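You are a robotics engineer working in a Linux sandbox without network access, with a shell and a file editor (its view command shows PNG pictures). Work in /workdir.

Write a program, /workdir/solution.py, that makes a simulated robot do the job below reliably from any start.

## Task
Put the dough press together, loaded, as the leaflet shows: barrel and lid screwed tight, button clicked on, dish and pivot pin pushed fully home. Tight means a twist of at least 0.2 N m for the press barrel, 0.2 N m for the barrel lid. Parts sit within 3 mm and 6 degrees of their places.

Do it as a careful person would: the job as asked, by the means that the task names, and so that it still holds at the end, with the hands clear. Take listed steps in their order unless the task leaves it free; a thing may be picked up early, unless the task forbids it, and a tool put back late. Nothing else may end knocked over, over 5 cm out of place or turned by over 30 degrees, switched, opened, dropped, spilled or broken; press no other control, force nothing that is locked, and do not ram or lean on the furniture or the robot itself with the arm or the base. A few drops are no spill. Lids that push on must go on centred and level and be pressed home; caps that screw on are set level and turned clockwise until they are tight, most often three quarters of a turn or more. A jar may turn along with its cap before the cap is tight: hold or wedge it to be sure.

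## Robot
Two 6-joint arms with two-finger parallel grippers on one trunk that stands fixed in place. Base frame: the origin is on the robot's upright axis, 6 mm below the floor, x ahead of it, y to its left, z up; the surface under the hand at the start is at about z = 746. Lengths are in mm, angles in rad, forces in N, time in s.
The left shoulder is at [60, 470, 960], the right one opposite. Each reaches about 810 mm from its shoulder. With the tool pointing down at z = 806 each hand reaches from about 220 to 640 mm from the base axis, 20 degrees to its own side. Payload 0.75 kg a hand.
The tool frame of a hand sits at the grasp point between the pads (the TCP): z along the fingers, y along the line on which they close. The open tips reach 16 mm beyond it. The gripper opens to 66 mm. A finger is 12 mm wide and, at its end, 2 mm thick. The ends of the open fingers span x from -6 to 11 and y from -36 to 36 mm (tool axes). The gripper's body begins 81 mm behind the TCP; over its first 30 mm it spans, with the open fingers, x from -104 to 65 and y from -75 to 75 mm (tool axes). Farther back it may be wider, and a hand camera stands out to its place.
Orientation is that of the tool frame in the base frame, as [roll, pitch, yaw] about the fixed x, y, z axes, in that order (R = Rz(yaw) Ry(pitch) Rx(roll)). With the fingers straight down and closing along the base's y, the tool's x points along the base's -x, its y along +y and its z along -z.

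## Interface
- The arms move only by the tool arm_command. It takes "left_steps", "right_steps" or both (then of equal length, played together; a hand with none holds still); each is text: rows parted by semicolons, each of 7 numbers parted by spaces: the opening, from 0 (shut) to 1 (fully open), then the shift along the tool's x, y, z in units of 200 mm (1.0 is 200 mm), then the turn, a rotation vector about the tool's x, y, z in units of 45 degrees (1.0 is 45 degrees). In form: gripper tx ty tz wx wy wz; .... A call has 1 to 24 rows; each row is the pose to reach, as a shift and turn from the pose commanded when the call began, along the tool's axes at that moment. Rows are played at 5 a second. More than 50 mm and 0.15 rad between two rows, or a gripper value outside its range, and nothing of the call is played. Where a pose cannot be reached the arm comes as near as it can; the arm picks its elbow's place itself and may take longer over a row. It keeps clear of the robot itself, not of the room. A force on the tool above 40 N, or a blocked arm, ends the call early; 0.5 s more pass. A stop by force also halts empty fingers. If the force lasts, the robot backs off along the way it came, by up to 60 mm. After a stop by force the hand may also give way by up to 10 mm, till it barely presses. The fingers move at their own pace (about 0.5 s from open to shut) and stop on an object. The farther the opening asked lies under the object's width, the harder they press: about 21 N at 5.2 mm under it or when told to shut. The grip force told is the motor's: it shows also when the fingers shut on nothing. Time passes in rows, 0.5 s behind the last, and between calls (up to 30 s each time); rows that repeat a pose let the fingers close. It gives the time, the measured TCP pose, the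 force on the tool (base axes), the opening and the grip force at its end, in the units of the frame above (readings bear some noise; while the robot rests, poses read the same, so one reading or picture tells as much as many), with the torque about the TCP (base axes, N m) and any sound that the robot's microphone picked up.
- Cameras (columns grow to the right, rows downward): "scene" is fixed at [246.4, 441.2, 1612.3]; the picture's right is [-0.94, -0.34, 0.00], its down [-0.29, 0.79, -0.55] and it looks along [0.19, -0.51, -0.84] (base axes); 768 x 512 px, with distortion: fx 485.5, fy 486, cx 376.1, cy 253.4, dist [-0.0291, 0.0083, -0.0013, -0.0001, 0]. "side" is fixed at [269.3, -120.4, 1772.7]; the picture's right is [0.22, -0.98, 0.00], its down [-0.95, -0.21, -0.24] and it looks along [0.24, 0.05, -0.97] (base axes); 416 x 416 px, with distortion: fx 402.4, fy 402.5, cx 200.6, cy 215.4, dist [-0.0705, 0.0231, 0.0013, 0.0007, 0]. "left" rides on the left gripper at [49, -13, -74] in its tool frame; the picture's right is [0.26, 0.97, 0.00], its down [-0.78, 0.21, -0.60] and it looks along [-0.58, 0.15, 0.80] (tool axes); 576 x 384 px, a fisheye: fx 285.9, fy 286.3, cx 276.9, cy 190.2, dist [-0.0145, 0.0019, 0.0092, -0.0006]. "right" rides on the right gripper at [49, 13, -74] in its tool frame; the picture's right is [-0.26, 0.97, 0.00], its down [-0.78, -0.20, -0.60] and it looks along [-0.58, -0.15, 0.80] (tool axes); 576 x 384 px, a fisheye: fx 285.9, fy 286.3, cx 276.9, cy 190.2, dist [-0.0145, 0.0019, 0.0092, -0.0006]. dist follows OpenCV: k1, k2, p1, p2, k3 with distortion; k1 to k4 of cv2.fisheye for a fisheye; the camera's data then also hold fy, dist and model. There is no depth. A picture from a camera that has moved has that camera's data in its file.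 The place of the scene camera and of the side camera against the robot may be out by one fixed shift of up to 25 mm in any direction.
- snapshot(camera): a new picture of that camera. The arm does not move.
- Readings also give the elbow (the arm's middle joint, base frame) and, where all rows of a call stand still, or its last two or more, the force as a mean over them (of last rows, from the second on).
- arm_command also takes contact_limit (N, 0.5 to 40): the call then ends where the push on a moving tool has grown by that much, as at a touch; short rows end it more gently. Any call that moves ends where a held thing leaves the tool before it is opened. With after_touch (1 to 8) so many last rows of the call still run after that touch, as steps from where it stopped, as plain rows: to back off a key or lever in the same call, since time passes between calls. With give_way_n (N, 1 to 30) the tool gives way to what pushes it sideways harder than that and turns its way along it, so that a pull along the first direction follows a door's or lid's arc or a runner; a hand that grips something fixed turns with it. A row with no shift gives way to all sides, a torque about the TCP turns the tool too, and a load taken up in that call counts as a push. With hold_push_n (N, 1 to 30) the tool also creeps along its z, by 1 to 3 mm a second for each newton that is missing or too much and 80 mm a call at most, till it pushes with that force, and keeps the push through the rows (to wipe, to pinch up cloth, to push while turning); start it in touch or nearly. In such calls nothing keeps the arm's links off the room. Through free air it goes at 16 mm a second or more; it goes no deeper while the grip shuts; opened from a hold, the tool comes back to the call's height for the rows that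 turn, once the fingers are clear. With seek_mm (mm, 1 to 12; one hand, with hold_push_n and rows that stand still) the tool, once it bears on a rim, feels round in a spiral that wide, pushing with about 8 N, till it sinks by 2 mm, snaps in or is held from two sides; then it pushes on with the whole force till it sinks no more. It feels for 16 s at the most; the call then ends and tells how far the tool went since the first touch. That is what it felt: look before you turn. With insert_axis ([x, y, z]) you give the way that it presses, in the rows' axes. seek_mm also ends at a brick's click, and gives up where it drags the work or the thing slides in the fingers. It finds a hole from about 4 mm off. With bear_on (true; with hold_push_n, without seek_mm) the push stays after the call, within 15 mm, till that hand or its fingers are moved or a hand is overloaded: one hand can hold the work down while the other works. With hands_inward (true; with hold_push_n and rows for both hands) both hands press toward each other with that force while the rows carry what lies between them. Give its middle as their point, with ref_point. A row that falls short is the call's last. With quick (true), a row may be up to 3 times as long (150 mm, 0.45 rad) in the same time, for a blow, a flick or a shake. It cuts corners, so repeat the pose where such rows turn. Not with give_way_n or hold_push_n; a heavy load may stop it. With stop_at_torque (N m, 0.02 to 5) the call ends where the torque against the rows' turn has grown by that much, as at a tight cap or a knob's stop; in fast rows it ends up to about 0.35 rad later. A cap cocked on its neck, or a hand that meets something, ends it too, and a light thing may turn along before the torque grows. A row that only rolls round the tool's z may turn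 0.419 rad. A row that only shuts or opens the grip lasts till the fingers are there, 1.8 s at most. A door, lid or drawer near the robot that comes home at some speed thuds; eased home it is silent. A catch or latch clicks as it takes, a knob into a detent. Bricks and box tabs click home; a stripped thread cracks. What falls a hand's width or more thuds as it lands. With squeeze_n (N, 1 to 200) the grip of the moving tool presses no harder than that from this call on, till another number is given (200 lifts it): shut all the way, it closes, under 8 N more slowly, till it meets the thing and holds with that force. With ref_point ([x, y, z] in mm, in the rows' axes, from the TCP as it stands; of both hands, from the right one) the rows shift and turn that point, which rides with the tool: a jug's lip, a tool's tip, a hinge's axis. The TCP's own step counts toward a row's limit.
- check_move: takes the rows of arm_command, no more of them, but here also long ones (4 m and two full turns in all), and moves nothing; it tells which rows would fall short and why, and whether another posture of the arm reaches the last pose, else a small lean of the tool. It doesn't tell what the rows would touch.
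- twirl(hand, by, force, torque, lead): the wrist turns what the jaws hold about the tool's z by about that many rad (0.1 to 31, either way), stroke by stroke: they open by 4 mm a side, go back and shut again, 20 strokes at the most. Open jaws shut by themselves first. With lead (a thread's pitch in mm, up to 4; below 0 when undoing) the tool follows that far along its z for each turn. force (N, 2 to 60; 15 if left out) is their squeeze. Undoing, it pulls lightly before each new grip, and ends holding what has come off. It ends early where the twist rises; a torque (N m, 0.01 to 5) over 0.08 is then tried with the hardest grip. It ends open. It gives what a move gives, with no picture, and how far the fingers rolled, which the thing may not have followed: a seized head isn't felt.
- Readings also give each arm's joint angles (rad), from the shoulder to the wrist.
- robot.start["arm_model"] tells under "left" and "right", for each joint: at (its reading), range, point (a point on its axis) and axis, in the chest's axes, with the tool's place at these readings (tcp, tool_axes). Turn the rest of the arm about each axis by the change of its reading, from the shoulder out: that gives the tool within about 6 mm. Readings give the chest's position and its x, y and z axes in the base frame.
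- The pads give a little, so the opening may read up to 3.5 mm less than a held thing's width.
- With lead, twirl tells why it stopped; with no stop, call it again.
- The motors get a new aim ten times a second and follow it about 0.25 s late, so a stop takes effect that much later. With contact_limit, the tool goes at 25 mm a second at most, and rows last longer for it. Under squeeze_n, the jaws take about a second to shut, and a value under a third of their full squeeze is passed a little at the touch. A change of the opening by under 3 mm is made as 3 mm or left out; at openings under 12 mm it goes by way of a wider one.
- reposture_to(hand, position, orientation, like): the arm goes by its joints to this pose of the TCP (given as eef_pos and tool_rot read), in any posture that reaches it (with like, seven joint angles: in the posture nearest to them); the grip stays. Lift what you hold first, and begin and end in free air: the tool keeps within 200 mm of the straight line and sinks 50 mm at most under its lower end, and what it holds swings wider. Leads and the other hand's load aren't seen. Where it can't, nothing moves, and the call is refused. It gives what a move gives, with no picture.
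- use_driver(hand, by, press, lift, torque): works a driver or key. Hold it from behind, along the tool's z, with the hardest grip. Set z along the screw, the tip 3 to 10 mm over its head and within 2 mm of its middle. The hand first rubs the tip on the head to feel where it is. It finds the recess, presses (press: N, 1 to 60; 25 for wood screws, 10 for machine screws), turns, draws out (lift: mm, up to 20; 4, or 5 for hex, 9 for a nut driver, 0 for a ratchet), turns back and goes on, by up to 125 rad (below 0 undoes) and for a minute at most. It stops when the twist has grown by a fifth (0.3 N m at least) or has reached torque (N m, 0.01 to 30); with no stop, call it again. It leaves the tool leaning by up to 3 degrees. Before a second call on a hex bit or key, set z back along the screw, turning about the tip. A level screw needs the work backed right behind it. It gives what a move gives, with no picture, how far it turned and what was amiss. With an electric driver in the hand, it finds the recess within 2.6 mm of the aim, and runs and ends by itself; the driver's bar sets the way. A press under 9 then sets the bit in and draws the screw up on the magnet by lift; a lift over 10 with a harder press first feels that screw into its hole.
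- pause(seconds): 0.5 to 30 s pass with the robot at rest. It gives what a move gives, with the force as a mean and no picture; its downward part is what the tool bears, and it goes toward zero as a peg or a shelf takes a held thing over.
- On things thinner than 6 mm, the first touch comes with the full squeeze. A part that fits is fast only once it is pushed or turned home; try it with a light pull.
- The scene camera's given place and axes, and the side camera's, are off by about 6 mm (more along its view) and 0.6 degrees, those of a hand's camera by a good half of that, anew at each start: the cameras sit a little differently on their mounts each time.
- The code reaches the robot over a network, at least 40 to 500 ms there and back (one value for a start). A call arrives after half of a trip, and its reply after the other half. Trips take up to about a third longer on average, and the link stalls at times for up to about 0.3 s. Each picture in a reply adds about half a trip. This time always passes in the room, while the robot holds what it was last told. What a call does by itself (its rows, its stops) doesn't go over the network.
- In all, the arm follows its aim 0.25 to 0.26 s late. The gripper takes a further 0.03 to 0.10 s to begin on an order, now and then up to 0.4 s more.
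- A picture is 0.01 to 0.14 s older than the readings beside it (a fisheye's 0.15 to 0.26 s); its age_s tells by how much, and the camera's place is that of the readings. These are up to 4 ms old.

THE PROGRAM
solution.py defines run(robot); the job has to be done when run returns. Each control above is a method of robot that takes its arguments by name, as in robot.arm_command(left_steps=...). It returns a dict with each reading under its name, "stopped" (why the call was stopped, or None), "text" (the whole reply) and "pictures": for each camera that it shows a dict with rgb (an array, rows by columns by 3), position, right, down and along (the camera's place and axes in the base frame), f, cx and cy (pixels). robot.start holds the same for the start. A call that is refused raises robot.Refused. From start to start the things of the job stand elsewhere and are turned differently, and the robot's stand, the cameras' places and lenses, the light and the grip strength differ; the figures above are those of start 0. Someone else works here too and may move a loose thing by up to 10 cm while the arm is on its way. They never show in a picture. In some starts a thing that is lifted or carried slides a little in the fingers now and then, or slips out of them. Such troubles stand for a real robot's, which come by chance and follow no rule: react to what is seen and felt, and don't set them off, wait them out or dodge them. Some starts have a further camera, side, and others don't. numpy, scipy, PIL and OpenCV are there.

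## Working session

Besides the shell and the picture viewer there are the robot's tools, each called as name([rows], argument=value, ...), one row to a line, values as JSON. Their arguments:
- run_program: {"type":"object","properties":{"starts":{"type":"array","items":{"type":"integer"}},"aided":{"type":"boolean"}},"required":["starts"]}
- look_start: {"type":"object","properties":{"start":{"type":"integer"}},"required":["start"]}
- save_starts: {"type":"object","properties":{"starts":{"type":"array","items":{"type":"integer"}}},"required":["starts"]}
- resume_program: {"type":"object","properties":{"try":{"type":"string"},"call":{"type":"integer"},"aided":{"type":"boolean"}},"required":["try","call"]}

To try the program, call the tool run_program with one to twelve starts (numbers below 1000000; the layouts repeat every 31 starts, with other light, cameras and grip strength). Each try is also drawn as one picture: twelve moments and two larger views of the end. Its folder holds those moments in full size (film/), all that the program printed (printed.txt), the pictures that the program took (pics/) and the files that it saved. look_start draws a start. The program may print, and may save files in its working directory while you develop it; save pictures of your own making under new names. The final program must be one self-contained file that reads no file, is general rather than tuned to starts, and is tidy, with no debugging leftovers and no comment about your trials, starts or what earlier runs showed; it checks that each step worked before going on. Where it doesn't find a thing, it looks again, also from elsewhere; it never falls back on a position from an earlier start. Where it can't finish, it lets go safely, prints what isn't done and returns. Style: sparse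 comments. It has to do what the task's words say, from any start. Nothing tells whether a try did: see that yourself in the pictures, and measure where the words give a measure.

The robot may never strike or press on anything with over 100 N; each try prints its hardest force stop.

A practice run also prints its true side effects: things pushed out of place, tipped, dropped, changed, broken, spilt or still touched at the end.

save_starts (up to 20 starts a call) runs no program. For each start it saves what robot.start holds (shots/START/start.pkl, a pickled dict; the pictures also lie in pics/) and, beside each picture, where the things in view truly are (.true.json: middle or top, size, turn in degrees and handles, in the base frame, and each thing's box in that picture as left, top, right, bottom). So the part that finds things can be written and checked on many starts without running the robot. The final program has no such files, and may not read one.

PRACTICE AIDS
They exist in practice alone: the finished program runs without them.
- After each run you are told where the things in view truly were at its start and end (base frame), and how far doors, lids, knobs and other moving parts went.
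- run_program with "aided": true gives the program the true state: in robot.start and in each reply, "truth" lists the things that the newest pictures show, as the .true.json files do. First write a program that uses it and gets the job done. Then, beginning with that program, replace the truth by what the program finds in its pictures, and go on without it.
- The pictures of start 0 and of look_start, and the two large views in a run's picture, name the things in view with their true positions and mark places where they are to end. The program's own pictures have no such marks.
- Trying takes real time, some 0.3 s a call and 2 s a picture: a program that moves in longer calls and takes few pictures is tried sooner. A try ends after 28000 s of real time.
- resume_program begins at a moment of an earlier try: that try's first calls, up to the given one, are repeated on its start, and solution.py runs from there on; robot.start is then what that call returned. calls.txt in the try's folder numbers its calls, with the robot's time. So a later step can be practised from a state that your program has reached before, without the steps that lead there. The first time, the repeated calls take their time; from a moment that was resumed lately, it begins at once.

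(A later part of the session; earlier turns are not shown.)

```bash
cd /workdir && wc -l src/*.py
```

```text
   115 src/a_math.py
   215 src/b_solids.py
    40 src/c_hand.py
   222 src/d_track.py
   198 src/e_arm.py
    55 src/f_calibration.py
    88 src/g_parts.py
   113 src/h_bench.py
   112 src/i_sight.py
   155 src/ia_survey.py
   244 src/j_handling.py
   391 src/k_steps.py
   194 src/l_stand.py
    86 src/m_run.py
    81 src/y_debug.py
  2309 total
```

```bash
cd /workdir && cat src/k_steps.py
```

```text
# ---------------------------------------------------------------- fitting a part to the press

SEATS = {DISH: shift(0, -23.6, 16.1), DIE: shift(z=65.3), BARREL: shift(z=100), DOUGH: shift(z=80), PLUNGER: shift(z=120.5),
         LID: shift(z=131.7), BUTTON: shift(z=169.3), LEVER: PIVOT @ inv(LEVER_HOLE), PIN: PIVOT @ rz(np.pi / 2) @ shift(-5)}
# Offsets from the seat, in the stand's frame: where the part is brought to, where it meets the press, where it is let go.
WAYS = {thing: np.outer(heights, UP) for thing, heights in (
    (DIE, (34, 4, 0)), (BARREL, (48, 18, 4)), (DOUGH, (88, 58, 36)), (PLUNGER, (48, 18, 0)), (LID, (76, 46, 5)),
    (BUTTON, (39, 9, 0)))}
WAYS[DISH] = np.array([(0, -78, 38), (0, -66, 3), (0, -18, -2)])
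WAYS[LEVER] = np.array([(-36, 0, 30), (-22, 0, 6), (0, 0, 6)])
WAYS[PIN] = np.array([(0, -55, 20), (0, -34, 0), (0, 0, 0)])
POKES = {DISH: pinches((0, -62, 11), (90, 270), TILTS[:3]), BUTTON: pinches((0, 0, 21), range(0, 360, 15), TILTS[:2]),
         PIN: pinches((-32, 0, 0), [0], TILTS[1:6])}
INWARD, CLEAR = np.array([0., 1., 0.]), 65 * UP
MIDWAY = np.array([320, 0])


def seating(bench, thing):
    """Gives a function of arm and grasp that tells the cost and the tool pose of seating the part; and the least cost."""
    ends = [end for end in (np.eye(4), FLIP) if end[2, 2] not in bench.wrong_ends[-1:]] if thing is BARREL else [np.eye(4)]
    seats, way = np.concatenate([bench.stand @ SEATS[thing] @ end @ thing.twins for end in ends]), WAYS[thing] @ bench.stand[:3, :3].T
    known = {(arm, id(grasp)): best_tool(bench, arm, thing, grasp, seats, way) for arm, grasp in itertools.product(bench.arms, thing.grasps)}
    return lambda arm, grasp: known[arm, id(grasp)], min(map(first, known.values()))


def handy(bench, thing):
    """What a spot on the table should be like to bring the part from there to its seat, at once or after a new grip."""
    def onward(arm, grasp):
        extra = min(seated(arm, other)[0] + 5 * (other is not grasp) for other in thing.grasps) - least
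        return 2 * extra if extra < 10 else np.inf

    seated, least = seating(bench, thing)
    return [(LANE, bench.stand)] * (DISH not in bench.fitted), MIDWAY + bench.whim, onward if least < np.inf else None


def put_by(bench, arm):
    set_down(bench, arm, find_spot(bench, arm.held, [(0, arm, carrying(arm, np.eye(4)))], *handy(bench, arm.held))[1])


def fetch(bench, thing):
    """Picks the part up with a grasp that suits its seat, if need be by way of a better place on the table.

    Gives the arm, and the seat turned as suits that arm.
    """
    seated, least = seating(bench, thing)
    for patience in (4, 8, 16, 99, 99):
        takes = grips(bench, thing, bench.loose[thing])
        cost, *take = min(((cost + 2 * seated(*take[:2])[0], *take) for cost, *take in takes), key=first, default=[np.inf])
        if cost < 2 * least + patience:
            arm, grasp, _ = take
            note('FETCH', thing.name, arm.side, 'tilt', deg(np.arctan2(grasp[2, 0], -grasp[2, 2])), 'cost', cost, 'seat', seated(arm, grasp)[0], least)  #D
            pick(bench, thing, *take)
            return arm, inv(bench.stand) @ seated(arm, grasp)[1] @ inv(grasp)
        try:
            if takes:
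                set_aside(bench, thing, *handy(bench, thing))
            else:
                draw_nearer(bench, thing)
        except Blocked:
            if cost == np.inf or thing not in bench.loose:
                raise
    raise Blocked(f'no way to bring the {thing.name} to its place')


def sight(bench, arm):
    """Measures the held part and the press in one picture; gives the stand's pose as this arm must take it here."""
    view = View(bench, arm)
    if arm.held:
        view.find_held()
    for spread in ((1.5, 1.5, 1.5, .35, .35, .35), (6, 6, 2, .4, .4, 4)):
        fit = view.find_press(spread)
        if fit.score > .5:
            return fit.world
    raise Trouble('the stand is not where it was')


def line_up(bench, arm, seat):
    """Brings the held part to rest just short of where it meets the press; gives the tool pose that would seat it."""
    start, entry, end = WAYS[arm.held]
    back = unit(entry - end)
    bench.travel(arm, carrying(arm, bench.stand @ moved(seat, start)))
    arm.haven = carrying(arm, bench.stand @ moved(seat, entry + 14 * back))
    arm.glide(arm.haven, 6, .6)
    for gap in (9, 4):
        stand = sight(bench, arm)
        arm.glide(carrying(arm, stand @ moved(seat, entry + gap * back)), 2, .6)
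    arm.glide(carrying(arm, stand @ moved(seat, entry + 2 * back)), 2, .6)
    tell(arm.held)  #D
    return carrying(arm, stand @ seat)


def press_home(arm, way, firmness, most, push=0):
    """Pushes on till the tool stays firmness mm behind its aim."""
    start = arm.tool(arm.aim)
    for depth in np.arange(2.5, most, 2.5):
        aim = moved(start, way * depth)
        if arm.solve(aim) is None or -arm.glide(aim, 2, push=way * push) @ way > firmness:
            break


@contextlib.contextmanager
def poking(bench, thing, way, short):
    """Sets an arm's fingertips before a part that is up to short mm from its seat, and takes them away afterwards."""
    offsets = np.array([30 * UP, 0 * UP, 8 * way]) - (short + 8) * way
    cost, arm, touch = min(((best_tool(bench, arm, thing, touch, [bench.stand @ SEATS[thing]], offsets @ bench.stand[:3, :3].T)[0], arm, touch)
                            for arm, touch in itertools.product(bench.arms, POKES[thing])), key=first)
    if cost == np.inf:
        raise Blocked(f'the {thing.name} is out of reach')
    arm.opening, touch = OPEN / 2, SEATS[thing] @ touch
    bench.travel(arm, bench.stand @ moved(touch, offsets[0]))
    stand, arm.opening = sight(bench, arm), thing.width / 3
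    for offset in (offsets[1] + 12 * UP, offsets[1], -3 * way):
        arm.glide(stand @ moved(touch, offset), 4, .3)
    yield arm
    arm.glide(stand @ moved(touch, -8 * way), 4)
    arm.glide(arm.haven, 10, .3)


def inspect(bench, thing, spread, tilts=(50, 40, 30)):
    """Looks at a fitted part from beside the column; gives its pose in the stand's frame."""
    def askew(arm, azimuth):
        return abs(np.cos(arm.bearing(bench.stand[:, 3]) + rad(azimuth) - heading(bench.stand))) + abs(azimuth) / 100

    seat, sides = bench.fitted[thing], sorted(itertools.product(bench.arms, (0, -20, 20, -40, 40)), key=lambda side: askew(*side))
    views = (view for tilt in tilts for arm, azimuth in sides
             for view in views_of(bench, place(bench.stand @ seat, thing.middle), [(azimuth, tilt, 200)], [arm]))
    finds = []
    for view in itertools.islice(views, 3):
        stand = view.find(STAND.shape, bench.stand, (4, 4, 2, .4, .4, 4), shift(20, 0, 60), [STAND])
        if stand.score > .55:
            bench.calibration.disturb(2, .03)
            bench.calibration.update(view.arm, stand)
            fit = view.find(thing.shape, stand.world @ seat, spread, frame(seat.T, thing.middle), [thing])
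            finds.append((fit.score, inv(stand.world) @ fit.world))
            if fit.score > .65:
                break
    if not finds:
        raise Trouble('the stand is not where it was')
    score, pose = max(finds, key=first)
    note('SEEN', thing.name, place(pose - seat, thing.middle), deg(untwist(pose @ inv(seat))[3:]), score); tell(thing, STAND)  #D
    if score < .45:
        unfit(bench, thing, seat)
    return pose


def offset_seen(bench, thing, *looks):
    return place(inspect(bench, thing, *looks) - bench.fitted[thing], thing.middle)


def unfit(bench, thing, pose):
    bench.loose[thing] = bench.stand @ pose
    del bench.fitted[thing]
    raise Trouble(f'the {thing.name} is not in its place')


def let_go(bench, arm, seat, way=None):
    thing = arm.held
    bench.fitted[thing] = seat @ rz(heading(arm.grasp @ arm.hold) if thing is DIE else 0)
    release(arm, thing.opening, way)
    tell(thing)  #D


def lower(bench, thing, *depths):
    """Sets a round part down along the press's axis, unless it is there already."""
    if thing not in bench.fitted:
        arm, seat = fetch(bench, thing)
        if not feed(arm, line_up(bench, arm, seat), -UP, 0 * UP, *depths) and thing is not DIE:
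            raise Trouble(f'the {thing.name} does not go in')
        let_go(bench, arm, seat, CLEAR)


def screwing(bench, height):
    """The cost, the arm and the tool's pose in the stand's frame halfway through a stroke."""
    options = [(arm, aimed(UP * height, rad(azimuth), 0)) for arm in bench.arms for azimuth in (0, 180)]
    return min(((strain(arm, bench.stand @ moved(rz(rad([40, -40, 0])) @ tool, np.outer([0, 0, 30], UP))).max(), arm, tool)
                for arm, tool in options), key=first)


def tighten(arm):
    """Raises the twist little by little; tells whether it became high or stayed so."""
    twists = []
    for least in (-1, 0, .1, .15, .2, .2, .2):
        arm.send([arm.order + np.eye(6)[5] * .03] * 2)
        twists.append(arm.torque)
        if not least < arm.torque < .45:
            break
    note('TIGHTEN', np.array(twists), arm.width)  #D
    return arm.torque >= .45 or min(twists[-3:]) > .32


def rise_of(bench, thing):
    return offset_seen(bench, thing, (1, 1, 5, 1, 1, .1))[2]


def screw(bench, thing):
    """Turns a part clockwise, in strokes that keep the fingers off the column; tells whether it came tight."""
    seat, rise = bench.fitted[thing], np.clip(rise_of(bench, thing), 0, 9)
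    _, arm, middle = screwing(bench, place(seat, thing.points)[:, 2].max() + 7)
    arm.opening = OPEN
    bench.travel(arm, bench.stand @ shift(z=rise + 30) @ middle)
    arm.glide(bench.stand @ shift(z=rise + 22) @ middle, 5, .4)
    try:
        bench.fitted[thing] = moved(seat, rise * UP)
        start, tight = sight(bench, arm) @ rz(rad(40)) @ middle, False
    finally:
        bench.fitted[thing] = seat
    arm.glide(shift(z=rise + 10) @ start, 12, .4)
    for stroke in range(15):
        arm.settle(shift(z=max(rise - stroke / 2, 0)) @ start, 14)
        arm.grip(0)
        if not thing.fills(arm.width):
            raise Trouble(f'the grip missed the {thing.name}')
        try:
            arm.follow([arm.aim + np.eye(6)[5] * rad(angle) for angle in range(4, 73, 4)], stop_at_torque=.24)
            note('stroke', arm.torque, arm.width)  #D
            tight = arm.torque > .2 and tighten(arm)
        except Stopped:
            tight = tighten(arm)
        tell(thing, STAND)  #D
        if tight:
            break
        arm.relax()
        arm.grip(OPEN)
        arm.recover()
    release(arm, OPEN, CLEAR)
    if tight and rise_of(bench, thing) > 1.5:
        raise Trouble(f'the {thing.name} is not screwed home')
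    return tight


# ---------------------------------------------------------------- the steps of the leaflet

def dish_is_home(bench, within):
    return abs(offset_seen(bench, DISH, (2, 6, 1, .5, .5, 2), (15, 28, 5, 40))[1:]).max() < within


def slide_dish_in(bench):
    if DISH not in bench.fitted:
        arm, seat = fetch(bench, DISH)
        tool = line_up(bench, arm, seat)
        for offset in ((0, -54, -2), WAYS[DISH][2]):
            arm.glide(moved(tool, bench.stand[:3, :3] @ offset), 4)
        let_go(bench, arm, seat)
    for firmness in (4, 7, 10):
        with poking(bench, DISH, INWARD, 22) as arm:
            press_home(arm, bench.stand[:3, 1], firmness, 2 * firmness + 8)
        if dish_is_home(bench, 1.3):
            return
    raise Trouble('the dish does not go home')


def seat_die(bench):
    lower(bench, DIE, 1.5, 2)
    offset = offset_seen(bench, DIE, (1.5, 1.5, 2, 1.5, 1.5, 20), (12, 22, 2))
    if norm(offset) > 2.5:
        unfit(bench, DIE, moved(bench.fitted[DIE], offset))


def screw_barrel_on(bench):
    """Only one end takes the thread; where the barrel slides right down or turns freely, it is turned over."""
    for _ in range(3):
        if BARREL not in bench.fitted:
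            arm, seat = fetch(bench, BARREL)
            tool, foot = line_up(bench, arm, seat), -38 * seat[2, 2] * UP
            if not feed(arm, tool, -UP, foot, 2.5, 12):
                raise Trouble('the barrel does not go on')
            if (arm.tool() - tool)[2, 3] < 3 and len(bench.wrong_ends) != 1 and feed(arm, arm.haven, UP, foot, 6):
                bench.wrong_ends.append(np.sign(seat[2, 2]))
                put_by(bench, arm)
                continue
            let_go(bench, arm, seat)
        if screw(bench, BARREL):
            return
        seat = bench.fitted.pop(BARREL)
        bench.loose[BARREL] = bench.stand @ seat
        bench.wrong_ends.append(np.sign(seat[2, 2]))
    raise Trouble('the barrel does not come tight')


def load_dough(bench):
    """The roll is let go halfway in, since the fingers do not fit into the barrel."""
    lower(bench, DOUGH, 41, 48, 4.5)


def insert_plunger(bench):
    lower(bench, PLUNGER, 4, 7)
    offset = offset_seen(bench, PLUNGER, (1, 1, 8, 2, 2, .1))
    if offset[2] > 8:
        unfit(bench, PLUNGER, moved(bench.fitted[PLUNGER], offset))


def screw_lid_on(bench):
    lower(bench, LID, 7.5, 9)
    if not screw(bench, LID):
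        raise Trouble('the lid does not come tight')


def click_button_on(bench):
    """The push goes through the dough, which bears a brief one without a dent."""
    def clicked():
        return any('snap' in arm.heard for arm in bench.arms)

    lower(bench, BUTTON, 4, 5.5)
    inspect(bench, BUTTON, (1.5, 1.5, 3, 2, 2, .1))
    with poking(bench, BUTTON, -UP, 5) as arm:
        for depth, rows in ((32, 1), (39, 1), (46, 1), (46, 2), (46, 3)):
            if not clicked():
                arm.jab(-depth * UP, rows)
                note('JAB', depth, arm.heard); tell(PLUNGER)  #D
    if not clicked():
        raise Trouble('the button does not click')


def rolling(bench, pose):
    """The cost, half the turn and the grip with which the lever can be twisted by its round rod."""
    rods = pinches((-46, 0, 0), (0, 180), TILTS, -2)
    return min(((cost + best_tool(bench, arm, LEVER, grasp, [pose @ roll @ roll])[0], roll, arm, grasp, tool) for roll in rx(rad([-34, 34]))
                for cost, arm, grasp, tool in grips(bench, LEVER, pose, [roll.T @ rod for rod in rods])
                if arm.line(tool, pose @ roll @ roll @ grasp, 8)), key=first, default=[np.inf])


def roll_lever_over(bench, arm):
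    """Lays the held lever down where there is room, and stands it on a narrow face."""
    spots = (spot for spot in free_spots(bench, LEVER, [], MIDWAY + bench.whim)
             if best_tool(bench, arm, LEVER, inv(arm.hold), [spot])[0] < 8 and rolling(bench, spot)[0] < 12)
    spot = min(itertools.islice(spots, 6), key=lambda spot: rolling(bench, spot)[0], default=None)
    if spot is None:
        raise Blocked('the lever cannot be rolled over')
    _, roll, roller, grasp, tool = rolling(bench, spot)
    set_down(bench, arm, spot)
    take_hold(bench, LEVER, roller, grasp, tool)
    for turn in (roll, roll @ roll):
        roller.glide(shift(z=3) @ bench.loose[LEVER] @ turn @ grasp)
    release(roller, 24)


def fetch_lever(bench):
    for _ in range(3):
        arm, seat = fetch(bench, LEVER)
        if not holds_lever_flat(arm):
            return arm, seat
        roll_lever_over(bench, arm)
    raise Trouble('the lever lies on its side')


def lay_lever_in(bench):
    if LEVER not in bench.fitted:
        arm, seat = fetch_lever(bench)
        tool, way = line_up(bench, arm, seat), bench.stand[:3, 0]
        if not feed(arm, moved(tool, 6 * UP), way, (96, 0, 0), 4, 8, 4.5):
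            raise Trouble('the lever does not go in')
        for along in range(3, 15, 2):
            if -arm.glide(moved(tool, along * way + 4 * UP), 2) @ way > 1.5:
                break
            tell(LEVER)  #D
        for more, height in ((.5, 2), (.5, 0), (-.5, -3)):
            arm.glide(moved(tool, (along + more) * way + height * UP), 2)
            tell(LEVER)  #D
        let_go(bench, arm, seat)
    pose = inspect(bench, LEVER, (3, .7, 2, .3, 2, 1))
    if norm((pose @ LEVER_HOLE - PIVOT)[::2, 3]) > 2.5:
        unfit(bench, LEVER, pose)


def push_pin_home(bench):
    way = bench.stand[:3, 1]
    if PIN not in bench.fitted:
        arm, seat = fetch(bench, PIN)
        if not feed(arm, line_up(bench, arm, seat), way, (25, 0, 0), 2, 3, 4.5, 5):
            raise Trouble('the pin does not go in')
        fit = View(bench, arm).find_press((6, 6, 2, .4, .4, 6))
        note('DEPTH', (carrying(arm, fit.world @ seat) - arm.tool())[:3, 3] @ way)  #D
        if fit.score > .6 and (carrying(arm, fit.world @ seat) - arm.tool())[:3, 3] @ way > 18:
            raise Trouble('the stand gave way to the pin')
        let_go(bench, arm, seat, 20 * UP - 20 * way)
    for briskness in (0, 18, 26):
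        short = -offset_seen(bench, PIN, (1, 6, .8, 2, .1, 4), (5, 18, 30))[1]
        if short < 1.2:
            return
        with poking(bench, PIN, INWARD, short) as arm:
            if briskness:
                arm.jab(way * briskness, 3)
            else:
                press_home(arm, way, 4, 8, 12)
    raise Trouble('the pin does not go home')


def check_dish(bench):
    """The work on the press can shake the dish out a little."""
    if DISH not in bench.fitted or not dish_is_home(bench, 1.7):
        slide_dish_in(bench)
```

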